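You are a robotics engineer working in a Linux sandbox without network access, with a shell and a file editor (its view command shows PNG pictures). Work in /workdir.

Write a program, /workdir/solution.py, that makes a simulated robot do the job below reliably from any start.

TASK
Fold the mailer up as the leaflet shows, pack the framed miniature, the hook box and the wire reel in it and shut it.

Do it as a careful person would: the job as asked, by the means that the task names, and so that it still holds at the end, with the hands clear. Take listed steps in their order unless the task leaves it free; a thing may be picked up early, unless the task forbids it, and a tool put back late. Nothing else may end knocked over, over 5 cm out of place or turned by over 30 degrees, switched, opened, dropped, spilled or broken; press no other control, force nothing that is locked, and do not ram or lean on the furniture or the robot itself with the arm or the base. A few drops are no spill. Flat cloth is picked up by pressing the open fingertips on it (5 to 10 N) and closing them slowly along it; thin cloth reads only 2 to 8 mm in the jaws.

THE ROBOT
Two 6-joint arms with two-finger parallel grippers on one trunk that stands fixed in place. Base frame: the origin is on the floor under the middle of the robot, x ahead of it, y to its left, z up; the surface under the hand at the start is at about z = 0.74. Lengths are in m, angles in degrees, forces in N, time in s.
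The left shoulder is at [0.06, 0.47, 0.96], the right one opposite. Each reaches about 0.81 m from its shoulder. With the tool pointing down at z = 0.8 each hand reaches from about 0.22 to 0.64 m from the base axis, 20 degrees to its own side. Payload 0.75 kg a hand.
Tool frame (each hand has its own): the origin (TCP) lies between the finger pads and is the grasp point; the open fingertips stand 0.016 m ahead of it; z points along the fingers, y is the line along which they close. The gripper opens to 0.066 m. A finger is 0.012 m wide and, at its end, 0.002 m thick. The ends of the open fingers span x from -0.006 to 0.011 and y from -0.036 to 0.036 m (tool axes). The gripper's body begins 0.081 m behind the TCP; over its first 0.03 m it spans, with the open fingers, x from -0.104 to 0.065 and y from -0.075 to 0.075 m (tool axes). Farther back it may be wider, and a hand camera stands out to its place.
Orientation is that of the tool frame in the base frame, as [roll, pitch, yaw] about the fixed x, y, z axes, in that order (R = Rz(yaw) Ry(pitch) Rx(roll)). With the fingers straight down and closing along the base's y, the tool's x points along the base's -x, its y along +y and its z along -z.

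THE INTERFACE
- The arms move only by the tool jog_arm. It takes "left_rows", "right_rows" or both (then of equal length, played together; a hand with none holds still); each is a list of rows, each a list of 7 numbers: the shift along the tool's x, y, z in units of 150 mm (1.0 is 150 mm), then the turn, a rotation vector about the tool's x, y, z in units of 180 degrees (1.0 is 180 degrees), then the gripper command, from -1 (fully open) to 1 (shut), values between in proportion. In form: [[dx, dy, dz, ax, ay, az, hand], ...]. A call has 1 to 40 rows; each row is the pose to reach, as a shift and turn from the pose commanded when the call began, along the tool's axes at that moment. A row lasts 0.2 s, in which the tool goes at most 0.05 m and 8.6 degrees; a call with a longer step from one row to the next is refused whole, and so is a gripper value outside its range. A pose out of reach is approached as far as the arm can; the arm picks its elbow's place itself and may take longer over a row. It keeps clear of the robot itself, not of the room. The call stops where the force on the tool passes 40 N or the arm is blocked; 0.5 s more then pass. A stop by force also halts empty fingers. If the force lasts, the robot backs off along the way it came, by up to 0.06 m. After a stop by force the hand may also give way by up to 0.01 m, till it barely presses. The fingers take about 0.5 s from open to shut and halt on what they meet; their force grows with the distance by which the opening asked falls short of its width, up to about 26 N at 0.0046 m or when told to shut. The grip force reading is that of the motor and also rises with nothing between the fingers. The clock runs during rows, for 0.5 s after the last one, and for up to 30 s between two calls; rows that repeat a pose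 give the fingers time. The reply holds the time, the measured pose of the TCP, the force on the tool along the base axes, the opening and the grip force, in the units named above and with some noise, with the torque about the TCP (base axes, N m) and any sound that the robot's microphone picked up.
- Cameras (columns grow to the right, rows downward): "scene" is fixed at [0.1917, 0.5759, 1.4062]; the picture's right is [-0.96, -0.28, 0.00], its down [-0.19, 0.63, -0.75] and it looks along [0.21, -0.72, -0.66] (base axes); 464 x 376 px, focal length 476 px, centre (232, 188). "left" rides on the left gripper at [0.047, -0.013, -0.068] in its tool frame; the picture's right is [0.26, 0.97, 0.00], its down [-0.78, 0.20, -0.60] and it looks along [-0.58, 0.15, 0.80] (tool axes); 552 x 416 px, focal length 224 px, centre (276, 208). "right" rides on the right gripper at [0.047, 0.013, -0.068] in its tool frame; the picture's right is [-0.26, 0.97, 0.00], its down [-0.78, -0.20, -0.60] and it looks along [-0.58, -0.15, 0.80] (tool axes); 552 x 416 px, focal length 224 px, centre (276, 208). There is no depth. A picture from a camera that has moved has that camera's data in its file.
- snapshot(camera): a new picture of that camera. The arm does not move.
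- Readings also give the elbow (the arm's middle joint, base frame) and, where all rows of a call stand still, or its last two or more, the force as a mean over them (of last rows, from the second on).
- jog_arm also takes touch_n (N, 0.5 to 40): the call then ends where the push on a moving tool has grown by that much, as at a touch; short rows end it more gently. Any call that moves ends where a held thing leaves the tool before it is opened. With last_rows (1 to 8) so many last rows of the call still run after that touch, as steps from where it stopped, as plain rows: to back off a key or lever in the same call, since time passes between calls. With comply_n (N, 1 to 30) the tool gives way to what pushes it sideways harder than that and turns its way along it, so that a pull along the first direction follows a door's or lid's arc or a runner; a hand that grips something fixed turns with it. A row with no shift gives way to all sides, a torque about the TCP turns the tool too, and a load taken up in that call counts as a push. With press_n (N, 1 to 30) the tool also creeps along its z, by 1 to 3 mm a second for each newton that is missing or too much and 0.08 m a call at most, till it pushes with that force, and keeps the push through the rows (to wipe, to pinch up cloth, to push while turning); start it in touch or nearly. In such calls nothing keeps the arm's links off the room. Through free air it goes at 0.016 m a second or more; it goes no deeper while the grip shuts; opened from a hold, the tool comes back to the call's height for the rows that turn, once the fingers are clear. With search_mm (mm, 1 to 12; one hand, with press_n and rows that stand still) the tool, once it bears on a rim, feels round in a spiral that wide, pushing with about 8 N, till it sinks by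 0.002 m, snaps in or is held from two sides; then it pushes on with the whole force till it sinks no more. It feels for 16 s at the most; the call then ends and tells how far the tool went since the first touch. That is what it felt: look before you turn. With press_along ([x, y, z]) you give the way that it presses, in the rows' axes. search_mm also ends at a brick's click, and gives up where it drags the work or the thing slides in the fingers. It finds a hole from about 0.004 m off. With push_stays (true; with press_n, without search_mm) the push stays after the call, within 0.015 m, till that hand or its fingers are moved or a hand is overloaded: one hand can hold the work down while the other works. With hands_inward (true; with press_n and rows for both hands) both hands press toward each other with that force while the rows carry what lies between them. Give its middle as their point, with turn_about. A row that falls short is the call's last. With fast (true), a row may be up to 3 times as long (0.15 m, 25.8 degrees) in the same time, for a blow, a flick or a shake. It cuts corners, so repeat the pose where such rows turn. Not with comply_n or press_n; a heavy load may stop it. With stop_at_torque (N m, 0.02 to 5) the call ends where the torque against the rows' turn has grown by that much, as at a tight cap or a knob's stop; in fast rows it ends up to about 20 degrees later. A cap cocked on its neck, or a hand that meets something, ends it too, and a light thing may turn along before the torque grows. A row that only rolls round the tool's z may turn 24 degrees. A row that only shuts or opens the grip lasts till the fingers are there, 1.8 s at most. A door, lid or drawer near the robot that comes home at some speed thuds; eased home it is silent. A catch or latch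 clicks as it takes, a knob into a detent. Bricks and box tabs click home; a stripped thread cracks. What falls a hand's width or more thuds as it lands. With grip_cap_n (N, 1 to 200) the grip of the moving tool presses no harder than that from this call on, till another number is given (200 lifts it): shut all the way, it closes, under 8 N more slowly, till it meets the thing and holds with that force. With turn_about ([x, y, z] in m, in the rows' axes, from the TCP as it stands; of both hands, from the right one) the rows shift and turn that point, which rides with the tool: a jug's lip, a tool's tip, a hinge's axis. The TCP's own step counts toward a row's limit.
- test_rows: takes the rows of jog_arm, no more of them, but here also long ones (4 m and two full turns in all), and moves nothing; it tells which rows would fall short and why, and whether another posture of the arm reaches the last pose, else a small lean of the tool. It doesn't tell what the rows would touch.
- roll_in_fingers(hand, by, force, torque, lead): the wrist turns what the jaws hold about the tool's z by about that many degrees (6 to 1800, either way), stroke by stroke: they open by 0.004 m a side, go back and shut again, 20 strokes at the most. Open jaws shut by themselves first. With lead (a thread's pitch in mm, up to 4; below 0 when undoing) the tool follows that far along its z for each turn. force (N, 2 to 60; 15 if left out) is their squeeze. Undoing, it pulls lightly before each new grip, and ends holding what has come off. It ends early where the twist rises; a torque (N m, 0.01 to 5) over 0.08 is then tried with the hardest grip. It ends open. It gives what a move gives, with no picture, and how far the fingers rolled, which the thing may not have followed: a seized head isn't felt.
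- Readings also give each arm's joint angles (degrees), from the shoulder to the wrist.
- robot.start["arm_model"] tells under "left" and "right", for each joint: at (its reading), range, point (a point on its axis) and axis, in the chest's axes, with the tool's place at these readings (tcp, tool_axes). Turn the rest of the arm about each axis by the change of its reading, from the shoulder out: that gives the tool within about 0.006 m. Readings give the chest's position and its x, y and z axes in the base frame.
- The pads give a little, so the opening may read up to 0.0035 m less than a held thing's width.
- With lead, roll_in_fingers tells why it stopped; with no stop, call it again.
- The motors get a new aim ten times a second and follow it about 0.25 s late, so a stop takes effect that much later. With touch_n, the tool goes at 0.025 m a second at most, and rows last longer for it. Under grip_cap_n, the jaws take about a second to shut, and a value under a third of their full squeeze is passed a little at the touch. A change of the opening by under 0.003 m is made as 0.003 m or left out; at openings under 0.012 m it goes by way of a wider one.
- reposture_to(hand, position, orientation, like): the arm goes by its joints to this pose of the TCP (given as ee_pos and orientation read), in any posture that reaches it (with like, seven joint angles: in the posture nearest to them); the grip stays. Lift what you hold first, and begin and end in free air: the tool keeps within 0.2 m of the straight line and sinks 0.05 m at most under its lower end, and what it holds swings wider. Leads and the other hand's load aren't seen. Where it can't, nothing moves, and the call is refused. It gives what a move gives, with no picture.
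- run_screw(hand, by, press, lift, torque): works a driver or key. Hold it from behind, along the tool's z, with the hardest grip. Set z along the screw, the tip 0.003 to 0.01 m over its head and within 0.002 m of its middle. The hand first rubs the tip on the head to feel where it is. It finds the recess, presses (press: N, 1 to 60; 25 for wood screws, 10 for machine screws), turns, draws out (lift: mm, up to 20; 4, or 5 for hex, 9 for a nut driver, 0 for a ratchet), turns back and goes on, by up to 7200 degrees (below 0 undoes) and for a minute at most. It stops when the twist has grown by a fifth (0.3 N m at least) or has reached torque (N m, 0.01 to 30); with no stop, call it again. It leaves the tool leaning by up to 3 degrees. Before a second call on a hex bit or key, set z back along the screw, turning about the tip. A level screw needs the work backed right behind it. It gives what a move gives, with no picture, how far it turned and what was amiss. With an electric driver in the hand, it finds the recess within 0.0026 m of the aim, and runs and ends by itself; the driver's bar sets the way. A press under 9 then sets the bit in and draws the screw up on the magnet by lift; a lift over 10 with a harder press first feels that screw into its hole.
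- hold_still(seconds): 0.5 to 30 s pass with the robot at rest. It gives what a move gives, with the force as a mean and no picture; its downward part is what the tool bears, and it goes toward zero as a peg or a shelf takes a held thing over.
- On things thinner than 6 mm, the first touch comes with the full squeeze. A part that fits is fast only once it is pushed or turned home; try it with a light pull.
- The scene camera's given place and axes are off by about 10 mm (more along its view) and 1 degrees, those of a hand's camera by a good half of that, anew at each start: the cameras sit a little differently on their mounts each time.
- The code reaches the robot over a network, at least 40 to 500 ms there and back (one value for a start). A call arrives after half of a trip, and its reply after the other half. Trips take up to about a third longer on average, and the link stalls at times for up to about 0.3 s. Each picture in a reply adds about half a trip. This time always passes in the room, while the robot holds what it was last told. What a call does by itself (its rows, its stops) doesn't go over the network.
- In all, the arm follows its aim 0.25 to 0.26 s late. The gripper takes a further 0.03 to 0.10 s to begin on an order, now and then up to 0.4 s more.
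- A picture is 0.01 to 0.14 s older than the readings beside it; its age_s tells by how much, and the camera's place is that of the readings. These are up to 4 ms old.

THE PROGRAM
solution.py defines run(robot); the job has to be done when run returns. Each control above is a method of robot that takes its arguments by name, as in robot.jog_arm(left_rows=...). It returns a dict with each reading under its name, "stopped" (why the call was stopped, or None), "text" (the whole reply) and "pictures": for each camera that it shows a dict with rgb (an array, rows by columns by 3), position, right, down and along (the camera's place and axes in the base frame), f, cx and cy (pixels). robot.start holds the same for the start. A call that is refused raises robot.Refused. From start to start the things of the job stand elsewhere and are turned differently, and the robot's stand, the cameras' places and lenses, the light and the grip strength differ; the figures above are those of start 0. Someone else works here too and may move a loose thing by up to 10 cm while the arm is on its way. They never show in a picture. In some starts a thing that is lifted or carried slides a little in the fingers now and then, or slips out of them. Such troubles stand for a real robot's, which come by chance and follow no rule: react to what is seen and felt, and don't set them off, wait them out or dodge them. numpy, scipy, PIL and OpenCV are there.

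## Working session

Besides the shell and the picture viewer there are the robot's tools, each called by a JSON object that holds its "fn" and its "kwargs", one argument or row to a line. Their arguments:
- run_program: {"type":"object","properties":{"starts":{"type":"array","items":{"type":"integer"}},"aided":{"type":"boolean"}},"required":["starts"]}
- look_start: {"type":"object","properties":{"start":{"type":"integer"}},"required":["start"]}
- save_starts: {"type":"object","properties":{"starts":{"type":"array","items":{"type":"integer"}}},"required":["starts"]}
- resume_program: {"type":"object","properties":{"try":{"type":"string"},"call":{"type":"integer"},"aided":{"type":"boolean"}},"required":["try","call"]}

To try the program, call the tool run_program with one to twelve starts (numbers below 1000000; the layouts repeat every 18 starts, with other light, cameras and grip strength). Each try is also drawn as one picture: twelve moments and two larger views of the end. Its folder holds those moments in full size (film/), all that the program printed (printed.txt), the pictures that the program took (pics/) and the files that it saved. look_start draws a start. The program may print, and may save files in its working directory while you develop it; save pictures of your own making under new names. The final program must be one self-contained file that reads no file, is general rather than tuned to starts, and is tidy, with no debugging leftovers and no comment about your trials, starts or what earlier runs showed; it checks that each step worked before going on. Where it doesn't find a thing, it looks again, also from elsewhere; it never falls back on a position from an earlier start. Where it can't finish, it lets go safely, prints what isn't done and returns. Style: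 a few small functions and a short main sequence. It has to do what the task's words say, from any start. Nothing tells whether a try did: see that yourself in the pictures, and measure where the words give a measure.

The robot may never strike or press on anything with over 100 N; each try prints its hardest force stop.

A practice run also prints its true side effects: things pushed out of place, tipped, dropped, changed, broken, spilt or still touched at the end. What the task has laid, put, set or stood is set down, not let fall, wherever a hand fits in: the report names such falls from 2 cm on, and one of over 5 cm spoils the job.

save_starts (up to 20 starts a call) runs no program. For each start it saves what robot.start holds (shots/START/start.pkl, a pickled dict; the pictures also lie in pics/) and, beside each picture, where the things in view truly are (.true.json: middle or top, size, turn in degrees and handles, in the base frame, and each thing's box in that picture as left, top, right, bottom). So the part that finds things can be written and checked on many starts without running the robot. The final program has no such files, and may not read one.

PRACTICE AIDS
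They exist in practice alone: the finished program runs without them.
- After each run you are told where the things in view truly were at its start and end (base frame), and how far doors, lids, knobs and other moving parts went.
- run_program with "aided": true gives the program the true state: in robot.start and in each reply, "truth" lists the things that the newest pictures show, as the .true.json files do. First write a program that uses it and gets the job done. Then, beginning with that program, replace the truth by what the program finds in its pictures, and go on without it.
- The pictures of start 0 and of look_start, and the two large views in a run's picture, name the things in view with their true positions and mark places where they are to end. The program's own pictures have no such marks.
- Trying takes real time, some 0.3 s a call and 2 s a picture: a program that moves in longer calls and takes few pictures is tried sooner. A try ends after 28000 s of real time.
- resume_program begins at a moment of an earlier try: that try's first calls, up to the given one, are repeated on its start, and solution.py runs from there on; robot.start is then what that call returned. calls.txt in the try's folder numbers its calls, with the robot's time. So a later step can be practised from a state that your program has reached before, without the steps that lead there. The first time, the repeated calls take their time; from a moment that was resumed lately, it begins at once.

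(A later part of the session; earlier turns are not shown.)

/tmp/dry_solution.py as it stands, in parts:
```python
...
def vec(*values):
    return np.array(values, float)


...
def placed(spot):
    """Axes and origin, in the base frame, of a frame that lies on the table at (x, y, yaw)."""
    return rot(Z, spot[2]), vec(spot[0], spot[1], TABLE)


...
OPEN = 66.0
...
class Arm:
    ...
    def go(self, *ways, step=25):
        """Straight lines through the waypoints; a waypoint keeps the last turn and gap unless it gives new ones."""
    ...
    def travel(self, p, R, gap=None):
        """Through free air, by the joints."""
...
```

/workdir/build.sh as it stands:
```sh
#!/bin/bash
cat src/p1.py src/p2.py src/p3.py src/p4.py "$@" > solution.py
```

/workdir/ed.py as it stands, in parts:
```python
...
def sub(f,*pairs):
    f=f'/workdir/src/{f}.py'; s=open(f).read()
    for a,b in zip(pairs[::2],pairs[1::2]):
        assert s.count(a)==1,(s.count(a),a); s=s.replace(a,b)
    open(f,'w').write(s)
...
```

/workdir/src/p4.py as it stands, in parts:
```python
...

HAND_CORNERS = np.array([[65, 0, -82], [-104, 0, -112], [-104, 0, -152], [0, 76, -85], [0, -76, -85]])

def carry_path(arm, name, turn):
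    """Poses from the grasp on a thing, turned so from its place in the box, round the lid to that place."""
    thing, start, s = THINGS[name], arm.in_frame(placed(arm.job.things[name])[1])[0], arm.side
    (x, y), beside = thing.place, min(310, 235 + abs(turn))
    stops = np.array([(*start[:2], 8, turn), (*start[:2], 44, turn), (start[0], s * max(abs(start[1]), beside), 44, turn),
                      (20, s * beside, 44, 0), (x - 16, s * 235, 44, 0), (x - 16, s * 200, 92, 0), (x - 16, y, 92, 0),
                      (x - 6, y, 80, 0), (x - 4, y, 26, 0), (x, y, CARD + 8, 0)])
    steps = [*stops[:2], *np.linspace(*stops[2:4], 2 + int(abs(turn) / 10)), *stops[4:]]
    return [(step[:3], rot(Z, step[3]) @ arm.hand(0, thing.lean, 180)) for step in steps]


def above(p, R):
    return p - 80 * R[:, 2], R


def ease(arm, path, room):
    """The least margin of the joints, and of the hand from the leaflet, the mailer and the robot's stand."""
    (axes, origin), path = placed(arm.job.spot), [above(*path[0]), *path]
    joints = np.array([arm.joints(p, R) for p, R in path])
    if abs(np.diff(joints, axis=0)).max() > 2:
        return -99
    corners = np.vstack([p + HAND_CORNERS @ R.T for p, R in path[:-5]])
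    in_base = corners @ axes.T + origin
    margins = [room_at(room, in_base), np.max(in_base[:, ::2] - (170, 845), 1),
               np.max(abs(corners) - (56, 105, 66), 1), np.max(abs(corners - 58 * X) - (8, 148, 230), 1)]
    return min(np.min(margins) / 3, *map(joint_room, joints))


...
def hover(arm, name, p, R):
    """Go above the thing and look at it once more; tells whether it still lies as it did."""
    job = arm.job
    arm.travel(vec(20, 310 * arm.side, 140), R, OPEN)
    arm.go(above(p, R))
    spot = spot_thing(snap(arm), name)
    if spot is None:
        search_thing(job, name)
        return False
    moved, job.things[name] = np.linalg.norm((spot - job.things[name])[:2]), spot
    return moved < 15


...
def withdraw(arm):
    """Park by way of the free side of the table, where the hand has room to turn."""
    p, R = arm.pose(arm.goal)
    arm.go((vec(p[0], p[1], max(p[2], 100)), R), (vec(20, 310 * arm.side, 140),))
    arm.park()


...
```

```bash
cd /workdir && cat src/p2.py
```

```text
# ---------------------------------------------------------------- seeing

def rim(outline):
    """Points about 5 mm apart on an anticlockwise outline, and the outward normal at each."""
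    points, normals = [], []
    for a, b in zip(outline, np.roll(outline, -1, 0)):
        n = max(1, round(np.linalg.norm(b - a) / 5))
        points += [a + (b - a) * (i + 0.5) / n for i in range(n)]
        normals += [np.cross(unit(b - a), Z)] * n
    return np.array(points), np.array(normals)


RIMS = {name: rim(panel.outline) for name, panel in PANELS.items()}


def slab(spot, points, normals, thickness, R, t):
    """A flat piece in the base frame: its rim points, their normals, and the way from them to one face."""
    axes, origin = placed(spot)
    R = axes @ R
    return np.array([points @ R.T + axes @ t + origin, normals @ R.T, 0 * points + thickness / 2 * R[:, 2]])


def mailer_slabs(spot, angles):
    return [slab(spot, *RIMS[name], CARD, *frame) for name, frame in panel_frames(angles).items()]


class View:
    """A picture from a hand camera."""

    def __init__(self, arm, picture):
        self.arm, self.f, self.middle = arm, picture['f'], vec(picture['cx'], picture['cy']) - 0.5
        eye, axes = camera_pose(picture)
        R = axes @ arm.mount[1].T
        self.q = inverse(arm.side, eye - R @ arm.mount[0], R)
        self.loads, self.rgb = loads(self.q), picture['rgb'].astype('f4')
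        self.place()

    def place(self):
        """Work out where the camera was, by the arm's present calibration."""
        arm = self.arm
        p, R = forward(arm.side, self.q + arm.offset + arm.bend * self.loads)
        self.eye, self.axes = p - arm.shift + R @ arm.lens[0], R @ arm.lens[1]

    def depth(self, points):
        return (points - self.eye) @ self.axes[:, 2]

    def project(self, points):
        local = (points - self.eye) @ self.axes
        return local[:, :2] / np.maximum(local[:, 2:], 1) * self.f + self.middle

    def on_plane(self, pixels, height):
        rays = np.c_[(pixels - self.middle) / self.f, np.ones(len(pixels))] @ self.axes.T
        return self.eye + rays * (TABLE + height - self.eye[2]) / np.minimum(rays[:, 2:], -0.05)

    def silhouette(self, slabs, shrink=1):
        mask = np.zeros(np.array(self.rgb.shape[:2]) // shrink, 'u1')
        for points, _, half in slabs:
            corners = np.vstack([points + half, points - half])
            pixels = self.project(corners[self.depth(corners) > 15])
            if len(pixels) > 2:
                cv2.fillConvexPoly(mask, cv2.convexHull(np.int32(((pixels + 0.5) / shrink - 0.5) * 16)), 1, shift=4)
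        return mask

    def tints(self):
        """Each colour's share in each pixel, and where the picture is too dark to tell."""
        soft = cv2.GaussianBlur(self.rgb, (0, 0), 1)
        total = soft.sum(2) + 10
        return *np.moveaxis(soft, 2, 0) / total, total < 0.36 * np.percentile(total, 70)

    def card_votes(self):
        """At half size: above zero where card is seen, below where something lies behind it, zero on the robot."""
        red, green, blue, dark = self.tints()
        warmth = 2 * red - green - blue
        limit = 0.55 * np.median(np.r_[warmth[(warmth > 0.08) & ~dark], 0.2])
        votes = np.select([dark, warmth > limit, green - red > 0.015], [0, 1, -1], -0.5).astype('f4')
        return cv2.resize(votes, None, fx=0.5, fy=0.5, interpolation=cv2.INTER_AREA)

    def find_edges(self, slabs, reach):
        """Pair the slabs' visible outline with edges in the picture: rim index, face, pixel and normal of each pair."""
        points, normals, half = np.concatenate(slabs, 1)
        pixels = self.project(points)
        along = self.project(points + np.cross(normals, half) / np.linalg.norm(half, axis=1)[:, None]) - pixels
        across = along[:, ::-1] * [1, -1] / (np.linalg.norm(along, axis=1)[:, None] + 1e-9)
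        out, face = (np.sign(np.sum((self.project(points + d) - pixels) * across, 1))[:, None] for d in (normals, half))
        across, face = across * out, face * out
        pixels, mask = self.project(points + face * half), self.silhouette(slabs)
        inside = (self.depth(points) > 30) & np.all((pixels > 6) & (pixels < np.array(mask.shape[::-1]) - 7), 1)
        index = np.flatnonzero(inside)
        for offset in (2, 5):
            index = index[mask[tuple(np.int32(pixels[index] + offset * across[index] + 0.5).T[::-1])] == 0]
        if not len(index):
            return index, face[index], pixels[index], across[index]
        pixels, across, steps = pixels[index], across[index], np.arange(-reach - 3, reach + 3.1, 0.5)
        lines = [(pixels + k * across[:, ::-1] * [1, -1])[:, None] + steps[:, None] * across[:, None] for k in (-1, 0, 1)]
        profile = sum(cv2.remap(self.rgb, line.astype('f4'), None, cv2.INTER_LINEAR, borderMode=cv2.BORDER_REPLICATE)
                      for line in lines) / 3
        signal, fits = card_step(profile)
        drop = sum(signal[:, 6 - k:-6 - k] - signal[:, 6 + k:k - 6] for k in (1, 2, 3)) / 3
        before, at, after = drop[:, :-2], drop[:, 1:-1], drop[:, 2:]
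        merit = np.where(fits[:, 1:-1] & (at >= before) & (at > after) & (at > 5), at / (1 + (steps[7:-7] / reach) ** 2), 0)
        best = np.arange(len(index)), merit.argmax(1)
        shift = steps[7:-7][best[1]] + (before - after)[best] / 4 / np.minimum((before + after - 2 * at)[best], -1e-6)
        good = merit[best] > 0
        return index[good], face[index[good]], (pixels + shift[:, None] * across)[good], across[good]


def card_step(profile):
    """Card is warmer in colour than the table and the leaflet, and these are not as dark as the fingers."""
    signal, total = profile @ vec(1, -0.6, -0.4), profile.sum(2) + 10
    warmth = signal / total
    inner, outer = np.s_[:, :-12], np.s_[:, 12:]
    return signal, (warmth[inner] - warmth[outer] > 0.045) & (warmth[inner] > 0.03) & (total[outer] > 0.3 * total[inner])


def fit(views, shape, start, spread, reaches, extra=lambda: []):
    """Adjust the values that shape() turns into slabs till their outline lies on the pictures' edges.

    Gives the values and the number of rim points that then lie on an edge.
    """
    def misfit(values):
        points, _, half = np.concatenate(shape(values), 1)
        return np.concatenate([np.sum((view.project(points[i] + face * half[i]) - pixels) * across, 1) + view.arm.blur
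                               for view, (i, face, pixels, across) in zip(views, pairs)] + [extra()])

    values = start
    for reach in reaches:
        slabs = shape(values)
        pairs = [view.find_edges(slabs, reach) for view in views]
        miss = left = misfit(values)
        slope = np.array([(misfit(values + nudge / 100) - miss) * 100 for nudge in np.diag(spread)])
        for scale in reach * vec(1, 0.5, 0.3, 0.2, 0.2, 0.2):
            weighed = slope / (1 + (left / scale) ** 2)
            change = -np.linalg.solve(weighed @ slope.T + np.eye(len(start)), weighed @ miss + (values - start) / spread)
            left = miss + change @ slope
        values = values + change * spread
    return values, np.sum(abs(misfit(values)) < 1)


def climb(score, values, steps, scales):
    """Pattern search for the highest score; gives the score and the values."""
    best = score(values)
    for scale in scales:
        moved = True
        while moved:
            moved = False
            for move in scale * np.vstack([np.diag(steps), -np.diag(steps)]):
                trial = score(values + move)
                if trial > best:
                    best, values, moved = trial, values + move, True
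    return best, values


def snap(arm):
    arm.job.wait(0.5)
    return View(arm, arm.job.robot.snapshot(camera=arm.name)['pictures'][arm.name])


def search_mailer(view, spot, angles):
    """Roughly where the mailer is, even if far from that spot."""
    votes = view.card_votes()

    def score(spot):
        return np.sum(votes * view.silhouette(mailer_slabs(spot, angles), 2))

    return max((climb(score, spot + turn * Z, vec(4, 4, 1.5), (8, 4, 2, 1)) for turn in (0, -30, 30)), key=lambda r: r[0])


def fit_mailer(view, spot, angles, expected):
    """The spot, the bends and the support that a picture gives, if the expected bends may or may not have come about."""
    votes, changed = view.card_votes(), list(expected)

    def search(start):
        def score(values):
            slabs = mailer_slabs(values[:3], angles | dict(zip(changed, values[3:])))
            return np.sum(votes * view.silhouette(slabs, 2)) - np.sum(abs(values - start) / steps) * 4

        steps = np.r_[1, 1, 0.5, [4] * len(changed)]
        return climb(score, start, steps, (8, 4, 2, 1))

    starts = [np.r_[spot, [guess[name] for name in changed]] for guess in (expected, angles)[:1 + bool(expected)]]
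    values = max(map(search, starts), key=lambda r: r[0])[1]
    bent = changed + [name for name in PANELS if angles[name] and name not in changed]
    start = np.r_[values, [angles[name] for name in bent[len(changed):]]]
    spread = np.r_[2, 2, 1, [3] * len(changed), [1] * (len(bent) - len(changed))]
    values, support = fit([view], lambda values: mailer_slabs(values[:3], angles | dict(zip(bent, values[3:]))), start, spread,
                          (8, 5, 3, 3))
    return values[:3], angles | dict(zip(bent, values[3:])), support


def look(arm):
    """Bring the mailer's spot and bends up to date, from this hand's parking place or from higher up."""
    job = arm.job
    for raised in (0, 1, 2):
        if raised:
            arm.travel(vec(-40, 150 * arm.side, 160 + 40 * raised), arm.hand(20, 10, 35 * raised * arm.side), OPEN)
        view = snap(arm)
        spot = search_mailer(view, job.spot, job.angles | job.expected)[1] if raised else job.spot
        spot, angles, support = fit_mailer(view, spot, job.angles, job.expected)
        if support >= 40:
            job.spot, job.angles, job.expected = spot, angles, {}
            return
    raise Trouble('the mailer is not in sight')


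# ---------------------------------------------------------------- calibration

FINGERTIP_CORNERS = np.array([[8, -33, 16], [-2.2, -33, 16], [8, 33, 16], [-2.2, 33, 16]])


def fingertip_pixels(arm, view):
    local = (FINGERTIP_CORNERS - arm.lens[0]) @ arm.lens[1]
    return local[:, :2] / local[:, 2:] * view.f + view.middle


def calibration_poses(arm, count=14):
    """Varied poses, like those of the work, from which the camera sees the flat blank."""
    random, poses, (axes, origin) = np.random.default_rng(1), [], placed(arm.job.spot)
    for _ in range(4000):
        spin = np.linspace(-50, 130, count)[len(poses)] + random.uniform(-25, 25)
        R = arm.hand(random.uniform(0, 50), random.uniform(-15, 35), spin * arm.side)
        sight = R @ vec(-0.3, 0.05 * arm.side, 0.95)
        target = vec(30, 30 * arm.side, 0) + random.normal(0, 25, 3) * [1, 1, 0]
        p = target - sight * random.uniform(160, 300) + R @ (TIP - arm.lens[0])
        q, forwards = arm.joints(p, R), [(axes @ (p - d * R[:, 2]) + origin)[0] for d in (0, 135)]
        if sight[2] < -0.55 and p[2] > 60 and p[0] < 130 and min(forwards) > 260 and joint_room(q) > 8 and abs(q[3]) < 2.1:
            poses.append((p, R))
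            if len(poses) == count:
                break
    return poses


def overview(arm):
    """Pictures of this arm's side of the table; the hand ends well clear of the mailer."""
    for x, y, lean, spin in ((500, 270, 5, 0), (480, 320, 0, -70), (330, 330, 0, 0), (400, 400, 0, 20)):
        arm.travel(*arm.in_frame(vec(x, y * arm.side, TABLE + 210), arm.hand(10, lean, spin * arm.side)), OPEN)
        yield snap(arm)


def find_fingertips(views):
    """The pixels of FINGERTIP_CORNERS: the dark fingers are all that the pictures have in common."""
    grey = cv2.GaussianBlur(np.percentile([view.rgb.mean(2) for view in views], 60, 0).astype('f4'), (0, 0), 0.7)
    level = np.mean(np.percentile(grey[100:300], (10, 60)))
    near = np.ones((9, 9))
    level = np.where(cv2.morphologyEx(np.uint8(grey < level), cv2.MORPH_GRADIENT, near),
                     (cv2.dilate(grey, near) + cv2.erode(grey, near)) / 2, level)
    dark = np.uint8(cv2.resize(grey - level, None, fx=4, fy=4) < 0)
    labels = cv2.connectedComponents(cv2.morphologyEx(dark, cv2.MORPH_OPEN, near))[1]
    corners = []
    for side, columns in ((1, np.s_[:480]), (-1, np.s_[-480:])):
        finger_mask = np.uint8(labels == np.bincount(labels[800:1520, columns].ravel())[1:].argmax() + 1)
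        contour = max(cv2.findContours(finger_mask, cv2.RETR_EXTERNAL, cv2.CHAIN_APPROX_NONE)[0], key=len)
        contour = (contour[::4 * side, 0] + 0.5) / 4 - 0.5
        contour = np.roll(contour, 90 - np.argmax(contour @ [0.6 * side, -0.8]), 0)
        knee = 40 + np.argmax(abs((contour[40:90] - contour[90]) @ ((contour[40] - contour[90])[::-1] * [1, -1])))
        lines = []
        for stretch in contour[95:135], contour[knee + 3:87], contour[knee - 40:knee - 3]:
            du, dv, u, v = cv2.fitLine(stretch.astype('f4'), cv2.DIST_HUBER, 0, 0.01, 0.01).ravel()
            lines.append(np.cross([u, v, 1], [u + du, v + dv, 1]))
        corners += [np.cross(line, lines[1]) for line in lines[::2]]
    return np.array([corner[:2] / corner[2] for corner in corners])


def calibrate(views, tips, start, reaches):
    """Fit the blank's spot and the errors of the arms in tips, which gives each one's fingertip pixels."""
    def shape(values):
        for arm, own in zip(tips, values[3:].reshape(len(tips), -1)):
            arm.calibrate(own)
        for view in views:
            view.place()
        return [slab(values[:3], *RIMS[name], CARD, np.eye(3), Z * CARD / 2) for name in PANELS]

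    def extra():
        return np.repeat([fingertip_pixels(arm, views[0]) - pixels for arm, pixels in tips.items()], 20)

    return fit(views, shape, start, np.r_[50, 50, 10, np.tile(ARM_SPREAD, len(tips))], reaches, extra=extra)


# ---------------------------------------------------------------- finding things

def oblong(length, width):
    return np.array([[1, 1, 0], [-1, 1, 0], [-1, -1, 0], [1, -1, 0]]) * vec(length, width, 0) / 2


# A thing is gripped across its y. The lean keeps the hand clear of lid and front wall at the thing's place in the box.
Thing = namedtuple('Thing', 'outline width height place lean')
THINGS = {'framed miniature': Thing(oblong(84, 58), 58, 16, (3, 34), 17),
          'hook box': Thing(oblong(38, 55), 55, 17, (31, -35), 30),
          'wire reel': Thing(np.array([[*polar(22, a), 0] for a in range(0, 360, 10)]), 44, 17, (-17, -38), 3)}


def thing_slabs(name, spot):
    thing = THINGS[name]
    return [slab(spot, *rim(thing.outline), thing.height, np.eye(3), Z * thing.height / 2)]


def is_table(red, green, blue):
    return (green - red > 0.012) & (green - blue > -0.02)


def has_colour(name, red, green, blue):
    return {'framed miniature': (green - blue > 0.14) & (green - blue > 1.7 * (red - green)) & (red > green),
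            'hook box': (blue - red > 0.1) & (blue - green > 0.04),
            'wire reel': (red - green > 0.15) & (green - blue < 0.4 * (red - green))}[name]


def in_box(job, spot):
    return np.all(abs(job.left.in_frame(placed(spot)[1])[0]) < (BASE_X, EAR_Y, 1))


def spot_thing(view, name):
    """Where the thing lies, if this picture shows all of it; of a place in the box, only that it is there."""
    thing, (*tints, dark) = THINGS[name], view.tints()
    coloured, table = np.uint8(has_colour(name, *tints) & ~dark), is_table(*tints)
    votes = np.select([coloured > 0, dark, table], [1, 0, -1], 0.6).astype('f4')
    patches = cv2.findContours(cv2.morphologyEx(coloured, cv2.MORPH_CLOSE, np.ones((5, 5))), cv2.RETR_EXTERNAL,
                               cv2.CHAIN_APPROX_NONE)[0]
    area, found = cv2.contourArea(thing.outline[:, :2].astype('f4')), []
    for patch in sorted(patches, key=len)[-8:]:
        points = view.on_plane(patch[:, 0], thing.height)
        middle, size, yaw = cv2.minAreaRect(points[:, :2].astype('f4'))
        if not 0.3 < size[0] * size[1] / area < 2.5 or np.linalg.norm(points[0] - view.eye) > 450:
            continue
        if in_box(view.arm.job, (*middle, 0)):
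            found += [(0.36, vec(*middle, 0))] if cv2.contourArea(patch) > 60 else []
            continue
        score, spot = max((climb(lambda spot: np.sum(votes * view.silhouette(thing_slabs(name, spot))), vec(*middle, yaw + turn),
                                 vec(1, 1, 2), (4, 2, 1, 0.5)) for turn in (0, 90)), key=lambda r: r[0])
        inside = view.silhouette(thing_slabs(name, spot))
        ring = cv2.dilate(inside, np.ones((11, 11))) > cv2.dilate(inside, np.ones((5, 5)))
        if not ring[[0, -1]].any() and not ring[:, [0, -1]].any() and table[ring].mean() > 0.5:
            found.append((score / inside.sum(), spot))
    match, spot = max(found, key=lambda r: r[0], default=(0, None))
    return spot if match >= 0.35 else None


CELL, MAP_CORNER = 4, vec(100, -700)


def map_table(views, spot):
    """A grid over the base frame's x and y that marks the bare table, the air before it and the flat blank at that spot."""
    cells = np.stack(np.mgrid[:200, :350], 2) * CELL + MAP_CORNER
    points = np.c_[cells.reshape(-1, 2), np.full(200 * 350, TABLE)]
    votes = np.zeros((200, 350), 'f4')
    for view in views:
        *tints, dark = view.tints()
        near = (view.depth(points) > 30) & (np.linalg.norm(points - view.eye, axis=1) < 3 * (view.eye[2] - TABLE))
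        pixels = np.where(near[:, None], view.project(points), -9).reshape(200, 350, 2).astype('f4')
        votes += cv2.remap(np.select([dark, is_table(*tints)], [0, 1], -0.6).astype('f4'), pixels, None, cv2.INTER_NEAREST)
    free = np.uint8(votes > 0)
    for points, normals, _ in mailer_slabs(spot, {}):
        cv2.fillPoly(free, [np.int32(((points + 12 * normals)[:, :2] - MAP_CORNER) / CELL + 0.5)[:, ::-1]], 1)
    free[:34] = 1
    return cv2.medianBlur(free, 3)


def room_map(free):
    """For each cell, how far the nearest obstacle is; below zero inside one."""
    return CELL * (cv2.distanceTransform(free, cv2.DIST_L2, 5) - cv2.distanceTransform(1 - free, cv2.DIST_L2, 5))


def room_at(room, points):
    """The room round points of the base frame; there is more higher up, for the leaflet leans back."""
    cells = np.clip(np.int32((points[:, :2] - MAP_CORNER) / CELL + 0.5), 0, np.array(room.shape) - 1)
    return room[tuple(cells.T)] + 0.45 * (points[:, 2] - TABLE)
```

```bash
cd /workdir && cat src/dev.py && cat clr2.py && cat dry.py && cat lg.sh res.sh
```

```text
# ================================================================ development harness
import pickle, sys, time, traceback, base64
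np.set_printoptions(precision=1, suppress=True, linewidth=200)
def short(n):
    if not n.startswith('mailer '): return None
    n = n[7:].replace('lid wing', 'wing')
    return {'front wall': 'front', 'back wall': 'back', 'tuck flap': 'tuck'}.get(n, n)
def tiny(n): return n if ' ' not in n else n[0].upper() + {'outer wall': 'o', 'wall top': 't', 'inner wall': 'i', 'front ear': 'fe', 'back ear': 'be', 'wing': 'w'}[n.split(' ', 1)[1]]
def ints(v): return ','.join(str(int(round(x))) for x in v)
class Spy:
    def __init__(s, robot):
        s.r, s.start, s.Refused = robot, robot.start, robot.Refused
        s.n, s.job, s.angles, s.told, s.spots, s.toldspots, s.shots, s.clock = 0, None, {}, {}, {}, {}, [], robot.start['clock']
        open('log.txt', 'w'); s.log = open('log.txt', 'a', buffering=1); s.note(robot.start)
    def note(s, r):
        s.clock = r.get('clock', s.clock)
        for t in r.get('truth', []):
            if 'now' in t: s.angles[short(t['name'])] = t['now']
            elif not short(t['name']): s.spots[t['name']] = vec(t['centre'][0] * 1000, t['centre'][1] * 1000, t['yaw'] + 90 * (t['name'] == 'mailer'), t['centre'][2] * 1000 - TABLE, t.get('tilt', 0))
    def changes(s):
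        o = []
        for n, a in s.angles.items():
            if abs(a - s.told.get(n, 0)) > 1.5: o.append(f'{tiny(n)}={a:.0f}'); s.told[n] = a
        for n, p in s.spots.items():
            if abs(p - s.toldspots.get(n, 0 * p)).max() > 1.5:
                s.toldspots[n] = p
                if s.job: axes, origin = placed(s.job.spot); p = np.r_[(axes.T @ (vec(p[0], p[1], 0) - origin))[:2], p[2] - s.job.spot[2], p[3:]]
                o.append(f'{n[0].upper()}[{ints(p)}]')
        return ' '.join(o)
    def __getattr__(s, name):
        def call(**kw):
            f, who = sys._getframe(1), []
            while f:
                if f.f_code.co_name not in ('call', 'play', 'run', '<genexpr>', '<listcomp>', '<lambda>', 'stage') and f.f_globals is globals(): who.append(f.f_code.co_name)
                f = f.f_back
            who = '/'.join(who[:3][::-1])
            try: r = getattr(s.r, name)(**kw)
            except s.Refused as e:
                s.n += 1; s.log.write(f'{s.n} {who} REFUSED {e}\n'); raise
            s.n += 1; s.note(r); o = ''
            if name == 'snapshot':
                c = kw['camera']
                s.shots.append(dict(n=s.n, cam=c, who=who, pic={k: v for k, v in r['pictures'][c].items() if k != 'rgb'}, angles=dict(s.angles), spots=dict(s.spots), seen=[t['name'] for t in r.get('truth', [])],
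                                    belief=(s.job.spot.copy(), dict(s.job.angles), dict(s.job.things)), expected=dict(s.job.expected)))
                pickle.dump(s.shots, open('shots.pkl', 'wb'))
            elif s.job:
                for a in s.job.arms:
                    if a.name + '_rows' in kw or (name == 'hold_still' and kw['seconds'] > 0.6 and a.gap < 60):
                        a.read(r); o += f' {a.name[0].upper()}[{ints(a.pose()[0])}] e[{ints(a.lag())}] F[{ints(placed(s.job.spot)[0].T @ a.force)}] w{a.width:.0f}'
                        if joint_room(a.q) < 2: o += f' Q[{ints(np.degrees(a.q))}]'
                o += ''.join(' !' + l[:150] for l in r['text'].split('\n') if l.strip() and not l.startswith(('stops so far', 'clock', 'left_', 'right_', 'chest', 'left joints', 'right joints')))
            c = s.changes()
            if not (name == 'hold_still' and not o and not c): s.log.write(f'{s.n} t{s.clock:.0f} {who}{o} {c}\n')
            return r
        return call
def say(job, *a):
    t = ' '.join(map(str, a)); job.robot.log.write('# ' + t + '\n')


# ---- truth-checked looks, stage saves
USE_TRUTH, RESUME, LAST = False, None, 99
def believed(job, spot):
    """a true spot in the frame that the calibration settled on"""
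    (A, a), (B, b) = placed(job.frames[0]), placed(job.frames[1])
    return vec(*(B @ A.T @ (placed(spot)[1] - a) + b)[:2], spot[2] + job.frames[1][2] - job.frames[0][2])
real_look = look
def look(arm):
    job, spy = arm.job, arm.job.robot
    expected, before = dict(job.expected), dict(job.angles)
    spy.context = dict(expected=expected)
    if type(spy.r).__name__ == 'Fake':
        job.angles |= job.expected; job.expected = {}; return
    try: real_look(arm)
    except Trouble:
        if not USE_TRUTH: raise
        say(job, 'LOOK FAILED'); job.expected = {}
    if 'mailer' not in spy.spots: return
    true, seen = believed(job, spy.spots['mailer']), [short(n) for n in spy.shots[-1]['seen']]
    e = job.spot - true; bad = {n: (job.angles[n], spy.angles[n]) for n in seen if n in spy.angles and abs(job.angles[n] - spy.angles[n]) > 5}
    wrong = np.linalg.norm(e[:2]) > 3 or abs(e[2]) > 1.5
    say(job, 'look err', e, *[f'{tiny(n)} {a:.0f}/{b:.0f}' for n, (a, b) in bad.items()], 'WRONG' * int(wrong))
    if USE_TRUTH:
        if wrong: job.spot = true
        for n in seen:
            if n in spy.angles and (n in expected or job.angles[n] or abs(spy.angles[n]) > 3): job.angles[n] = spy.angles[n]
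        for n in expected:
            if n not in seen: job.angles[n] = expected[n]
def save(job, k):
    spy = job.robot; job.robot = None
    pickle.dump((spy.n, k, pickle.dumps(job.__dict__ | dict(arms=None, left=job.left.__dict__ | dict(job=None), right=job.right.__dict__ | dict(job=None))), spy.angles, spy.spots), open(f'stage{k}.pkl', 'wb')); job.robot = spy
def run(robot):
    spy = Spy(robot); first = 0
    pickle.dump(robot.start, open('start.pkl', 'wb'))
    if RESUME:
        n, first, state, spy.angles, spy.spots = pickle.loads(RESUME); state = pickle.loads(state); spy.n = n; spy.note(robot.start)
        job = Job.__new__(Job); job.__dict__.update(state); job.robot = spy
        for h in 'left', 'right':
            arm = Arm.__new__(Arm); arm.__dict__.update(state[h]); arm.job = job; setattr(job, h, arm)
        job.arms = job.left, job.right
    else: job = Job(spy)
    spy.job = job
    for k, (name, step) in list(enumerate(STEPS.items()))[first:LAST + 1]:
        if k: save(job, k)
        say(job, '=====', k, name); t = time.process_time()
        for i in range(TRIES):
            try: step(job); break
            except Trouble as e:
                print(k, 'TROUBLE', e); hands_off(job)
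        else: break
        if k == 0 and 'mailer' in spy.spots: job.frames = spy.spots['mailer'].copy(), job.spot.copy()
        say(job, 'state', *[f'{tiny(n)}={a:.0f}' for n, a in spy.angles.items() if abs(a) > 1], 'spot', job.spot, f'cpu {time.process_time() - t:.0f}')
    save(job, 99)
TRIES = 3
_print = print
def print(*a):
    _print(*a); open('log.txt', 'a').write('# PRINT ' + ' '.join(map(str, a)) + '\n')
"""clearance of the hand's parts along a dry-run trace"""
exec(open('/workdir/off.py').read())
from scipy.spatial import cKDTree
from functools import lru_cache
def loft(secs,st=4.):
    P=[]
    for (d0,*a),(d1,*b) in zip(secs,secs[1:]):
        for t in np.linspace(0,1,int(np.ceil((d1-d0)/st))+1):
            x0,x1,y0,y1=np.array(a)*(1-t)+np.array(b)*t; d=d0+(d1-d0)*t
            xs=np.linspace(x0,x1,int(abs(x1-x0)/st)+2); ys=np.linspace(y0,y1,int(abs(y1-y0)/st)+2)
            for i,x in enumerate(xs):
                for j,y in enumerate(ys):
                    if t in (0,1) or i in (0,len(xs)-1) or j in (0,len(ys)-1): P.append((x,y,16-d))
    return np.array(P)
@lru_cache(None)
def handpts(side,w):
    H={}; w=w/2
    for n,s in (('f+',1),('f-',-1)):
        P=loft([(0,-2,8,w,w+2),(30,-15,19,w+1,w+19),(58,-28,29,w+4,w+29),(65,-23,23,w+4,w+29),(85,-23,23,w+6,w+30)],4.)*[1,s,1]
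        H['tip'+n[1]]=P[P[:,2]>0]; H[n]=P[P[:,2]<=0]
    c=-13*side
    H['rail']=loft([(85,-25,25,-76,76),(109,-25,25,-76,76)],6.); H['cam']=loft([(82,40,68,c-11,c+11),(105,25,68,c-11,c+11)],5.)
    H['motor']=loft([(109,-43,20,-22,22),(150,-43,20,-24,24),(235,-40,35,-38,38)],8.); H['brk']=loft([(112,-104,-43,-22,22),(152,-104,-43,-22,22)],7.)
    return H
def cloud(side,q,gap,spot):
    p,R=forward(side,q); A,o=placed(spot); H={n:(P@R.T+p-o)@A for n,P in handpts(side,round(gap)).items()}
    pts,ax,_=links(q); sh=vec(60,470*side,960); el,wr=pts[2]+sh,pts[3]+sh; a=unit(el-wr); u=unit(np.cross(a,Z+.01)); v=np.cross(a,u)
    H['fore']=(np.array([wr+(el-wr)*t+33*(np.cos(f)*u+np.sin(f)*v) for t in np.linspace(0,1,20) for f in np.linspace(0,6.28,12)])-o)@A
    return H
def pdist(P,name,F):
    R,t=F[name]; L=(P-t)@R; Q=PANELS[name].outline[:,:2]; E=np.roll(Q,-1,0)-Q
    D=L[:,None,:2]-Q; s=np.clip((D*E).sum(2)/(E*E).sum(1),0,1); de=np.linalg.norm(D-s[...,None]*E,axis=2).min(1)
    ins=((E[:,0]*D[...,1]-E[:,1]*D[...,0])>=0).all(1)
    return np.hypot(np.where(ins,0,de),np.maximum(abs(L[:,2])-1.5,0))
def clear(H,ang,skip=(),other=None,tips=False):
    F=panel_frames(ang); out=[]
    for n,P in H.items():
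        if n[:3]=='tip' and not tips: continue
        if n[:3]!='tip' and n[0]!='f' or n=='fore': out.append((P[:,2].min(),n,'table'))
        for m in PANELS:
            if m not in skip: out.append((pdist(P,m,F).min(),n,m))
    if other is not None:
        for k,Q in other.items():
            T=cKDTree(Q)
            for n,P in H.items(): out.append((T.query(P[::2],distance_upper_bound=60)[0].min(),n,'other '+k))
    return sorted(out)
def show(o,k=3): return '; '.join(f'{a}-{b} {d:.0f}' for d,a,b in o[:k])
def drawing(Hs,ang,sc=1.1,views=((0,1),(1,2),(0,2)),size=(480,420)):
    F=panel_frames(ang); T=[]
    for a,b in views:
        im=np.full((*size,3),255,'u1'); f=lambda P:np.int32(np.c_[size[1]/2+P[:,a]*sc*(-1 if a==1 else 1),(size[0]/2 if b==1 else size[0]-20)-P[:,b]*sc])
        for H,c in zip(Hs,((200,120,0),(0,0,220),(0,150,0),(150,0,150))):
            for P in H.values(): cv2.polylines(im,[cv2.convexHull(f(P))],True,c,1,cv2.LINE_AA)
        for n,(R,t) in F.items(): cv2.polylines(im,[f(PANELS[n].outline@R.T+t)],True,(0,0,0),1,cv2.LINE_AA)
        T.append(im)
    return np.hstack(T)
if __name__=='__main__':
    T=pickle.load(open(f'/tmp/fk/trace{sys.argv[1]}.pkl','rb')); last=None; acc={}
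    def flush():
        o=sorted((d,*k) for k,d in acc.items() if d<(25 if k[1].startswith('other') else 8))
        if o: print(last,show(o,6))
    for side,q,gap,who,spot,ang,exp,oq,og in T[::2]:
        if len(sys.argv)>2 and not any(k in who for k in sys.argv[2:]): continue
        if (who,side)!=last: flush(); acc={}; last=who,side
        H=cloud(side,q,gap,spot); free='park' in who
        for d,a,b in clear(H,ang|exp if free else ang,skip=() if free else exp,other=cloud(-side,oq,og,spot),tips=free): acc[a,b]=min(d,acc.get((a,b),99))
    flush()
"""dry run over layouts: python3 dry.py 0 1 2"""
import sys,os,subprocess,numpy as np,pickle
sys.path.insert(0,'/workdir'); import fake
src=''.join(open(f'/workdir/src/{f}.py').read() for f in ('p1','p2','p3','p4','dev','stub'))
open('/tmp/dry_solution.py','w').write(src)
os.makedirs('/tmp/fk',exist_ok=True); os.chdir('/tmp/fk')
for n in map(int,sys.argv[1:]):
    G=fake.load('/tmp/dry_solution.py'); r=fake.Fake(n,G); G['run'](r); W={}; P={}
    for side,q,gap,who,*_ in G['TRACE']:
        m=G['joint_room'](q)
        if m<W.get((who,side),(3,))[0]: W[who,side]=m,np.degrees(q).round().astype(int).tolist()
        p,R=G['forward'](side,q); c=p+np.array([[65,0,-82],[-104,0,-112],[-104,0,-152],[0,76,-85],[0,-76,-85],[0,0,-235],[0,0,16]])@R.T
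        m=np.max((c[:,::2]-(165,838)),1).min()
        if m<P.get((who,side),12): P[who,side]=m
    print(n,'clock',round(r.clock),*[f'\n   J {k[0]} {k[1]} {v[0]:.0f} {v[1]}' for k,v in W.items()],*[f'\n   P {k[0]} {k[1]} {v:.0f}' for k,v in P.items()])
    pickle.dump(G['TRACE'],open(f'/tmp/fk/trace{n}.pkl','wb'))
#!/bin/bash
# lg.sh RUN FROM [TO]: log without the parking moves
sed -n "/===== $2/,/===== ${3:-99}/p" runs/$1/log.txt | grep -vE "^[0-9]+ t[0-9]+ [a-z_]+/park/(go|travel|settle)( [LR]\[[^ ]*\] e[^ ]* F[^ ]* w[0-9]+)? *$" | grep -vE "draw_back/(go|jaws) [LR][^ ]* e[^ ]* F[^ ]* w[0-9]+ *$" | grep -vE "/travel [LR][^ ]* e\[-?[0-3],-?[0-3],-?[0-3]\] F[^ ]* w[0-9]+ *$" | sed -E 's/^([0-9]+) t[0-9]+ ([a-z_<>]+\/)?/\1 /' | cut -c1-${W:-170}
#!/bin/bash
# res.sh RUN STAGE [LAST] [override.py]: build solution.py for a resume; prints the call number
python3 - "$@" <<'P'
import sys,pickle
run,k=sys.argv[1:3]; b=open(f'/workdir/runs/{run}/stage{k}.pkl','rb').read()
import zlib,base64
o=f"import zlib\nRESUME=zlib.decompress(base64.b64decode({base64.b64encode(zlib.compress(b))!r}))\nLAST={sys.argv[3] if len(sys.argv)>3 else 99}\n"
if len(sys.argv)>4: o+=open(sys.argv[4]).read()
open('/workdir/v/res.py','w').write(o); print('call',pickle.loads(b)[0])
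P
./build.sh src/dev.py v/res.py
```

```bash
cd /workdir && cat ed.py && cat v/plan.py && cat src/stub.py && cat fake.py | head -80
```

```text
"""tiny edit helper"""
def sub(f,*pairs):
    f=f'/workdir/src/{f}.py'; s=open(f).read()
    for a,b in zip(pairs[::2],pairs[1::2]):
        assert s.count(a)==1,(s.count(a),a); s=s.replace(a,b)
    open(f,'w').write(s)
def redef(f,name,text):
    """replace a top-level function"""
    import re
    f=f'/workdir/src/{f}.py'; s=open(f).read(); m=re.search(r'^def '+name+r'\(.*?(?=^\S|\Z)(?<=\n)',s+'\n\n',re.S|re.M)
    i=s.index(f'def {name}('); m=re.search(r'\n\n\n(?=\S)',s[i:]); j=i+m.start() if m else len(s.rstrip('\n'))
    s=s[:i]+text.strip('\n')+s[j:] if text else s[:i]+s[j+3:]
    open(f,'w').write(s)
exec(open('/workdir/off.py').read())
import itertools
for n in range(18):
    job,T=shot(n); job.spot=vec(*WORK_SPOT); job.things={k:tspot(T[k],90*(k=='hook box')) for k in THINGS if k in T}
    if n==15: job.spot=vec(365,-45,0)
    free=np.ones((200,350),'u1'); lf=[t for k,t in T.items() if 'leaflet' in k]
    if lf:
        c=tspot(lf[0]); A,o=placed(c); sz=np.array(lf[0]['size'])*1000
        cv2.fillConvexPoly(free,np.int32(((oblong(sz[0],sz[1])@A.T+o)[:,:2]-MAP_CORNER)/CELL)[:,::-1],0)
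    job.table=free; room=room_map(free); o=[]
    for name in job.things:
        arm=job.left if job.things[name][1]>0 else job.right
        turns=(job.things[name][2]-job.spot[2])%180+np.arange(-360,181,20 if name=='wire reel' else 180)
        m={t:ease(arm,carry_path(arm,name,t),room) for t in turns}; t=max(turns,key=lambda t:min(m[t],10)-abs(t)/100)
        o.append(f'{name[0]}{job.things[name].round().astype(int).tolist()} t{t:.0f} m{m[t]:.0f}'+(' XXX' if m[t]<=2 else ''))
    print(n,*o,sep='  ')
print(lf[0] if lf else None)

# ---- dry-run stubs
def survey(job):
    T = {t['name']: t for t in job.robot.start['truth']}
    sp = lambda t, add=0: vec(t['centre'][0] * 1000, t['centre'][1] * 1000, t['yaw'] + add)
    job.spot = sp(T['mailer'], 90); job.robot.note(job.robot.start)
    job.true_things = {n: sp(t, 90 * (k == 'hook box')) for k in THINGS for n, t in T.items() if n == k}
    job.things = dict(job.true_things)
    free = np.ones((200, 350), 'u1'); leaf = [t for n, t in T.items() if 'leaflet' in n]
    x0 = (leaf[0]['centre'][0] * 1000 - 40) if leaf else 640
    free[int((x0 - 100) / 4):] = 0
    for n, s in job.things.items():
        cv2.fillConvexPoly(free, np.int32((thing_slabs(n, s)[0][0][:, :2] - MAP_CORNER) / CELL)[:, ::-1], 0)
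    job.table = free
    for arm in job.arms: arm.park()
STEPS['look the table over'] = survey
def spot_thing(view, name): return view.arm.job.true_things[name].copy() if name not in view.arm.job.things else view.arm.job.things[name].copy()
_pinch, _carry = pinch, carry
def pinch(arm, p, R, thickness, force=0):
    arm.job.robot.r.least = (thickness - 1) / 1000; _pinch(arm, p, R, thickness, force)
_press = press
def press(arm, *a):
    _press(arm, *a); arm.width = 0
def carry(arm, name, path):
    arm.job.robot.r.least = (THINGS[name].width - 1) / 1000; _carry(arm, name, path); arm.job.robot.r.least = .002
_play = Arm.play
TRACE = []
def play(arm, rows):
    f, who = sys._getframe(1), []
    while f:
        if f.f_code.co_name not in ('take_back_ear', 'go', 'travel', 'jaws', 'pinch', '_pinch', 'press', 'attempt', 'run', '<module>', '__enter__', '__exit__', 'held', 'bend', '<lambda>'): who.append(f.f_code.co_name)
        f = f.f_back
    for q, gap in rows: TRACE.append((arm.side, q, gap, '/'.join(who[:3][::-1]), arm.job.spot.copy(), dict(arm.job.angles), dict(arm.job.expected), arm.job.other(arm).aim, arm.job.other(arm).gap))
    _play(arm, rows)
Arm.play = play
GIVE = 0 * GIVE
_order = Arm.order
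def order(arm, q):
    arm.way = np.zeros(6); return _order(arm, q)
Arm.order = order
_plan = plan_carry
def plan_carry(arm, name):
    p = _plan(arm, name)
    if p is None: _print('   no plan', name, arm.job.things[name])
    return p
"""kinematic stand-in for the robot: python3 fake.py START [solution file]"""
import sys,os,pickle,glob,json,numpy as np,runpy
from scipy.spatial.transform import Rotation as Ro
class Fake:
    class Refused(Exception): pass
    def __init__(s,n,G):
        s.G=G; s.start=pickle.load(open(f'/workdir/shots/{n}/start.pkl','rb')); T={}
        for f in glob.glob(f'/workdir/shots/{n}/pics/*.true.json'):
            for t in json.load(open(f))['things']: T[t['name']]=t
        s.start['truth']=s.truth=list(T.values()); s.clock=0; s.least=.002; s.cmd={}; s.w={}; s.mount={}; s.rows=[]
        for h in ('left','right'):
            p,R=np.array(s.start[h+'_ee_pos']),Ro.from_euler('xyz',s.start[h+'_orientation'],degrees=True).as_matrix(); s.cmd[h]=p,R; s.w[h]=.066
            c=s.start['pictures'][h]; s.mount[h]=R.T@(c['position']-p),R.T@np.c_[c['right'],c['down'],c['along']]
    def at(s,h):
        G=s.G; sd=1 if h=='left' else -1; p,R=s.cmd[h]; q=G['inverse'](sd,p*1000,R); t=G['loads'](q)
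        p,R=G['forward'](sd,q+np.radians(np.array([0,.2,-.25,0,-.05,0])+t*[0,.129,.245,.7,.45,0])); return p/1000,R
    def reply(s):
        r=dict(clock=s.clock,stopped=None,text='',truth=s.truth,pictures={})
        for h in s.cmd:
            p,R=s.at(h); r.update({h+'_ee_pos':p,h+'_orientation':Ro.from_matrix(R).as_euler('xyz',degrees=True),h+'_width':max(s.w[h],s.least),h+'_ft_force':[0,0,0]})
        return r
    def jog_arm(s,**k):
        for h in s.cmd:
            rows=k.get(h+'_rows')
            if not rows: continue
            assert 1<=len(rows)<=40; p0,R0=p,R=s.cmd[h]
            for r in rows:
                assert abs(r[6])<=1,r
                p1,R1=p0+R0@np.array(r[:3])*.15,R0@Ro.from_rotvec(np.array(r[3:6])*np.pi).as_matrix()
                if np.linalg.norm(p1-p)>.05 or Ro.from_matrix(R.T@R1).magnitude()>np.radians(8.6): raise s.Refused(f'long row {np.linalg.norm(p1-p):.3f} {np.degrees(Ro.from_matrix(R.T@R1).magnitude()):.1f}')
                p,R=p1,R1
            s.cmd[h]=p,R; s.w[h]=.033*(1-r[6]); s.clock+=.2*len(rows)+.8
        return s.reply()
    def reposture_to(s,hand,position,orientation): s.cmd[hand]=np.array(position),Ro.from_euler('xyz',orientation,degrees=True).as_matrix(); return s.reply()
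    def hold_still(s,seconds): assert .5<=seconds<=30; s.clock+=seconds+.3; return s.reply()
    def snapshot(s,camera):
        p,R=s.at(camera); A=R@s.mount[camera][1]; s.clock+=.5
        return dict(text='',stopped=None,truth=s.truth,pictures={camera:dict(s.start['pictures'][camera],position=p+R@s.mount[camera][0],right=A[:,0],down=A[:,1],along=A[:,2])})
def load(f='/workdir/solution.py'):
    G={'__name__':'solution'}; exec(compile(open(f).read(),f,'exec'),G); return G
if __name__=='__main__':
    G=load(); os.makedirs('/tmp/fk',exist_ok=True); os.chdir('/tmp/fk'); r=Fake(int(sys.argv[1]),G); G['run'](r); print('clock',r.clock)
```

```bash
cd /workdir && python3 - <<'E'
from ed import *
sub('p4',
"HAND_CORNERS = np.array([[65, 0, -82], [-104, 0, -112], [-104, 0, -152], [0, 76, -85], [0, -76, -85]])",
"HAND_CORNERS = np.array([[65, 0, -82], [0, 76, -85], [0, -76, -85], *[[-104, y, z] for y in (-22, 22) for z in (-112, -152)]])",
"(x, y), beside = thing.place, min(310, 235 + abs(turn))","(x, y), beside = thing.place, min(320, 235 + abs(turn))",
"""    (axes, origin), path = placed(arm.job.spot), [above(*path[0]), *path]
""","""    (axes, origin), (p, R) = placed(arm.job.spot), above(*path[0])
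    path = [(q, R) for q in np.linspace(lane(arm), p, 5)] + path
""",
"def above(p, R):","def lane(arm):\n    \"\"\"A place beside the box where the hand has room to turn.\"\"\"\n    return vec(10, 345 * arm.side, 130)\n\n\ndef above(p, R):",
"    arm.travel(vec(20, 310 * arm.side, 140), R, OPEN)\n","    arm.travel(lane(arm), R, OPEN)\n",
'''    """Park by way of the free side of the table, where the hand has room to turn."""
''','',
"(vec(20, 310 * arm.side, 140),))","(lane(arm),))")
E
python3 v/plan.py | head -18; python3 dry.py 0 3 5 2>&1 | grep -v '^ *$' | cut -c1-150; for n in 0 3 5; do python3 clr2.py $n pack hover carry withdraw| cut -c1-220; done
```

```text
0  f[506, 205, 32] t212 m9  h[554, -313, -58] t-238 m2 XXX  w[465, -297, 95] t-5 m11
1  f[609, 253, 102] t282 m9  h[546, -343, 146] t-34 m15  w[325, -419, 32] t-8 m11
2  f[528, 241, 60] t240 m9  h[414, -351, 46] t-134 m5  w[520, -318, -110] t-10 m11
3  f[480, 224, 70] t250 m9  h[345, -463, 95] t-85 m11  w[267, -407, 126] t-134 m15
4  f[476, 288, 160] t160 m9  h[583, -372, 139] t-41 m15  w[451, -389, 88] t-12 m11
5  f[417, 254, -23] t157 m9  h[593, -318, -7] t-7 m15  w[441, -280, 117] t-3 m11
6  f[510, 313, 76] t256 m10  h[515, -392, 259] t-101 m9  w[599, -282, -99] t1 m11
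7  f[447, 354, -100] t80 m17  h[393, -401, 183] t-177 m12  w[541, -293, 27] t-13 m11
8  f[510, 212, -38] t322 m8  h[369, -446, 122] t-58 m15  w[526, -281, 23] t3 m11
9  f[410, 230, 173] t-7 m13  h[586, -311, 129] t-51 m-1 XXX  w[500, -297, -111] t-11 m11
10  f[548, 225, -102] t258 m9  h[452, -336, -74] t-254 m2 XXX  w[354, -363, -69] t-9 m11
11  f[559, 278, -90] t270 m9  h[418, -303, 135] t-45 m9  w[321, -324, -10] t-10 m11
12  f[494, 285, -132] t228 m9  h[426, -427, 220] t-140 m12  w[395, -274, -78] t2 m11
13  f[577, 225, 132] t312 m9  h[410, -302, 184] t4 m12  w[270, -367, -136] t-116 m11
14  f[705, 265, 75] t75 m-9 XXX  h[404, -448, 200] t-160 m12  w[568, -389, 67] t-13 m11
15  f[483, 92, -121] t239 m8  h[387, -427, 258] t-102 m9  w[491, -365, -72] t-12 m11
16  f[595, 259, -6] t-6 m17  h[519, -293, 201] t-159 m-6 XXX  w[620, -370, -152] t-12 m11
17  f[445, 293, 122] t122 m9  h[680, -395, 70] t-290 m-8 XXX  w[645, -297, -63] t-3 m2 XXX
   no plan hook box [ 554. -313.  -58.]
0 clock 1120
3 clock 1106
5 clock 1096
('pack/carry/carry', 1) f--left inner wall 0; f--left wall top 1; f--left front ear 4; f--left outer wall 7
('pack/carry/carry', -1) f+-right inner wall 0; f+-right wall top 1; f+-right front ear 3; rail-right wall top 4; rail-right inner wall 5; rail-right outer wall 6
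('pack/carry/carry', -1) f+-front 4; f--front 4; f+-right inner wall 6; f+-right wall top 7
('pack/carry/carry', 1) f--left inner wall 0; f--left wall top 1; f--left front ear 4; f--left outer wall 7
('pack/carry/carry', -1) f+-right inner wall 0; f+-right wall top 1; f+-right front ear 3; rail-right wall top 4; rail-right inner wall 5; rail-right outer wall 6
('pack/carry/carry', -1) f+-right inner wall 3; f+-front 4; f--front 4; f+-right wall top 5; f+-right front ear 8
('pack/carry/carry', 1) f--left inner wall 0; f--left wall top 1; f--left front ear 4; f--left outer wall 7
('pack/carry/carry', -1) f+-right inner wall 0; f+-right wall top 2; f+-right front ear 3; rail-right wall top 4; rail-right inner wall 5; rail-right outer wall 6
('pack/carry/carry', -1) f+-right inner wall 3; f+-front 4; f--front 4; f+-right wall top 5; f+-right front ear 8p2:360: RuntimeWarning: overflow encountered in multiply
```

```bash
cd /workdir && python3 - <<'E'
from ed import *
sub('p4',"def above(p, R):\n    return p - 80 * R[:, 2], R\n\n\n","",
"    (axes, origin), (p, R) = placed(arm.job.spot), above(*path[0])\n    path = [(q, R) for q in np.linspace(lane(arm), p, 5)] + path\n",
"    (axes, origin), (p, R) = placed(arm.job.spot), path[0]\n    path = [(q, R) for q in np.linspace(lane(arm), p + 80 * Z, 5)] + path\n",
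"arm.go(above(p, R))","arm.go((p + 80 * Z, R))")
E
python3 v/plan.py 2>/dev/null| head -18
```

```text
0  f[506, 205, 32] t212 m9  h[554, -313, -58] t-58 m3  w[465, -297, 95] t-5 m11
1  f[609, 253, 102] t282 m9  h[546, -343, 146] t-34 m15  w[325, -419, 32] t-8 m11
2  f[528, 241, 60] t240 m9  h[414, -351, 46] t-134 m5  w[520, -318, -110] t-10 m11
3  f[480, 224, 70] t250 m9  h[345, -463, 95] t-85 m11  w[267, -407, 126] t-134 m15
4  f[476, 288, 160] t160 m9  h[583, -372, 139] t-41 m15  w[451, -389, 88] t-12 m11
5  f[417, 254, -23] t157 m9  h[593, -318, -7] t-7 m15  w[441, -280, 117] t-3 m11
6  f[510, 313, 76] t76 m12  h[515, -392, 259] t-101 m10  w[599, -282, -99] t1 m11
7  f[447, 354, -100] t80 m17  h[393, -401, 183] t-177 m12  w[541, -293, 27] t-13 m11
8  f[510, 212, -38] t142 m6  h[369, -446, 122] t-58 m15  w[526, -281, 23] t3 m11
9  f[410, 230, 173] t-7 m13  h[586, -311, 129] t-51 m6  w[500, -297, -111] t-11 m11
10  f[548, 225, -102] t258 m9  h[452, -336, -74] t-74 m2  w[354, -363, -69] t-9 m11
11  f[559, 278, -90] t90 m9  h[418, -303, 135] t-45 m15  w[321, -324, -10] t-10 m11
12  f[494, 285, -132] t48 m10  h[426, -427, 220] t-140 m12  w[395, -274, -78] t2 m11
13  f[577, 225, 132] t312 m9  h[410, -302, 184] t4 m12  w[270, -367, -136] t-116 m11
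14  f[705, 265, 75] t75 m-9 XXX  h[404, -448, 200] t-160 m12  w[568, -389, 67] t-13 m11
15  f[483, 92, -121] t239 m3  h[387, -427, 258] t-102 m10  w[491, -365, -72] t-12 m11
16  f[595, 259, -6] t-6 m16  h[519, -293, 201] t-159 m-6 XXX  w[620, -370, -152] t-12 m11
17  f[445, 293, 122] t122 m9  h[680, -395, 70] t-290 m-8 XXX  w[645, -297, -63] t-3 m2 XXX
```

```bash
cd /workdir && python3 dry.py 0 10 2>&1 | cut -c1-150; for n in 0 10; do python3 clr2.py $n hover withdraw| cut -c1-220; done; ./build.sh src/dev.py; nproc
```

```text
0 clock 1100
10 clock 1106
2
```

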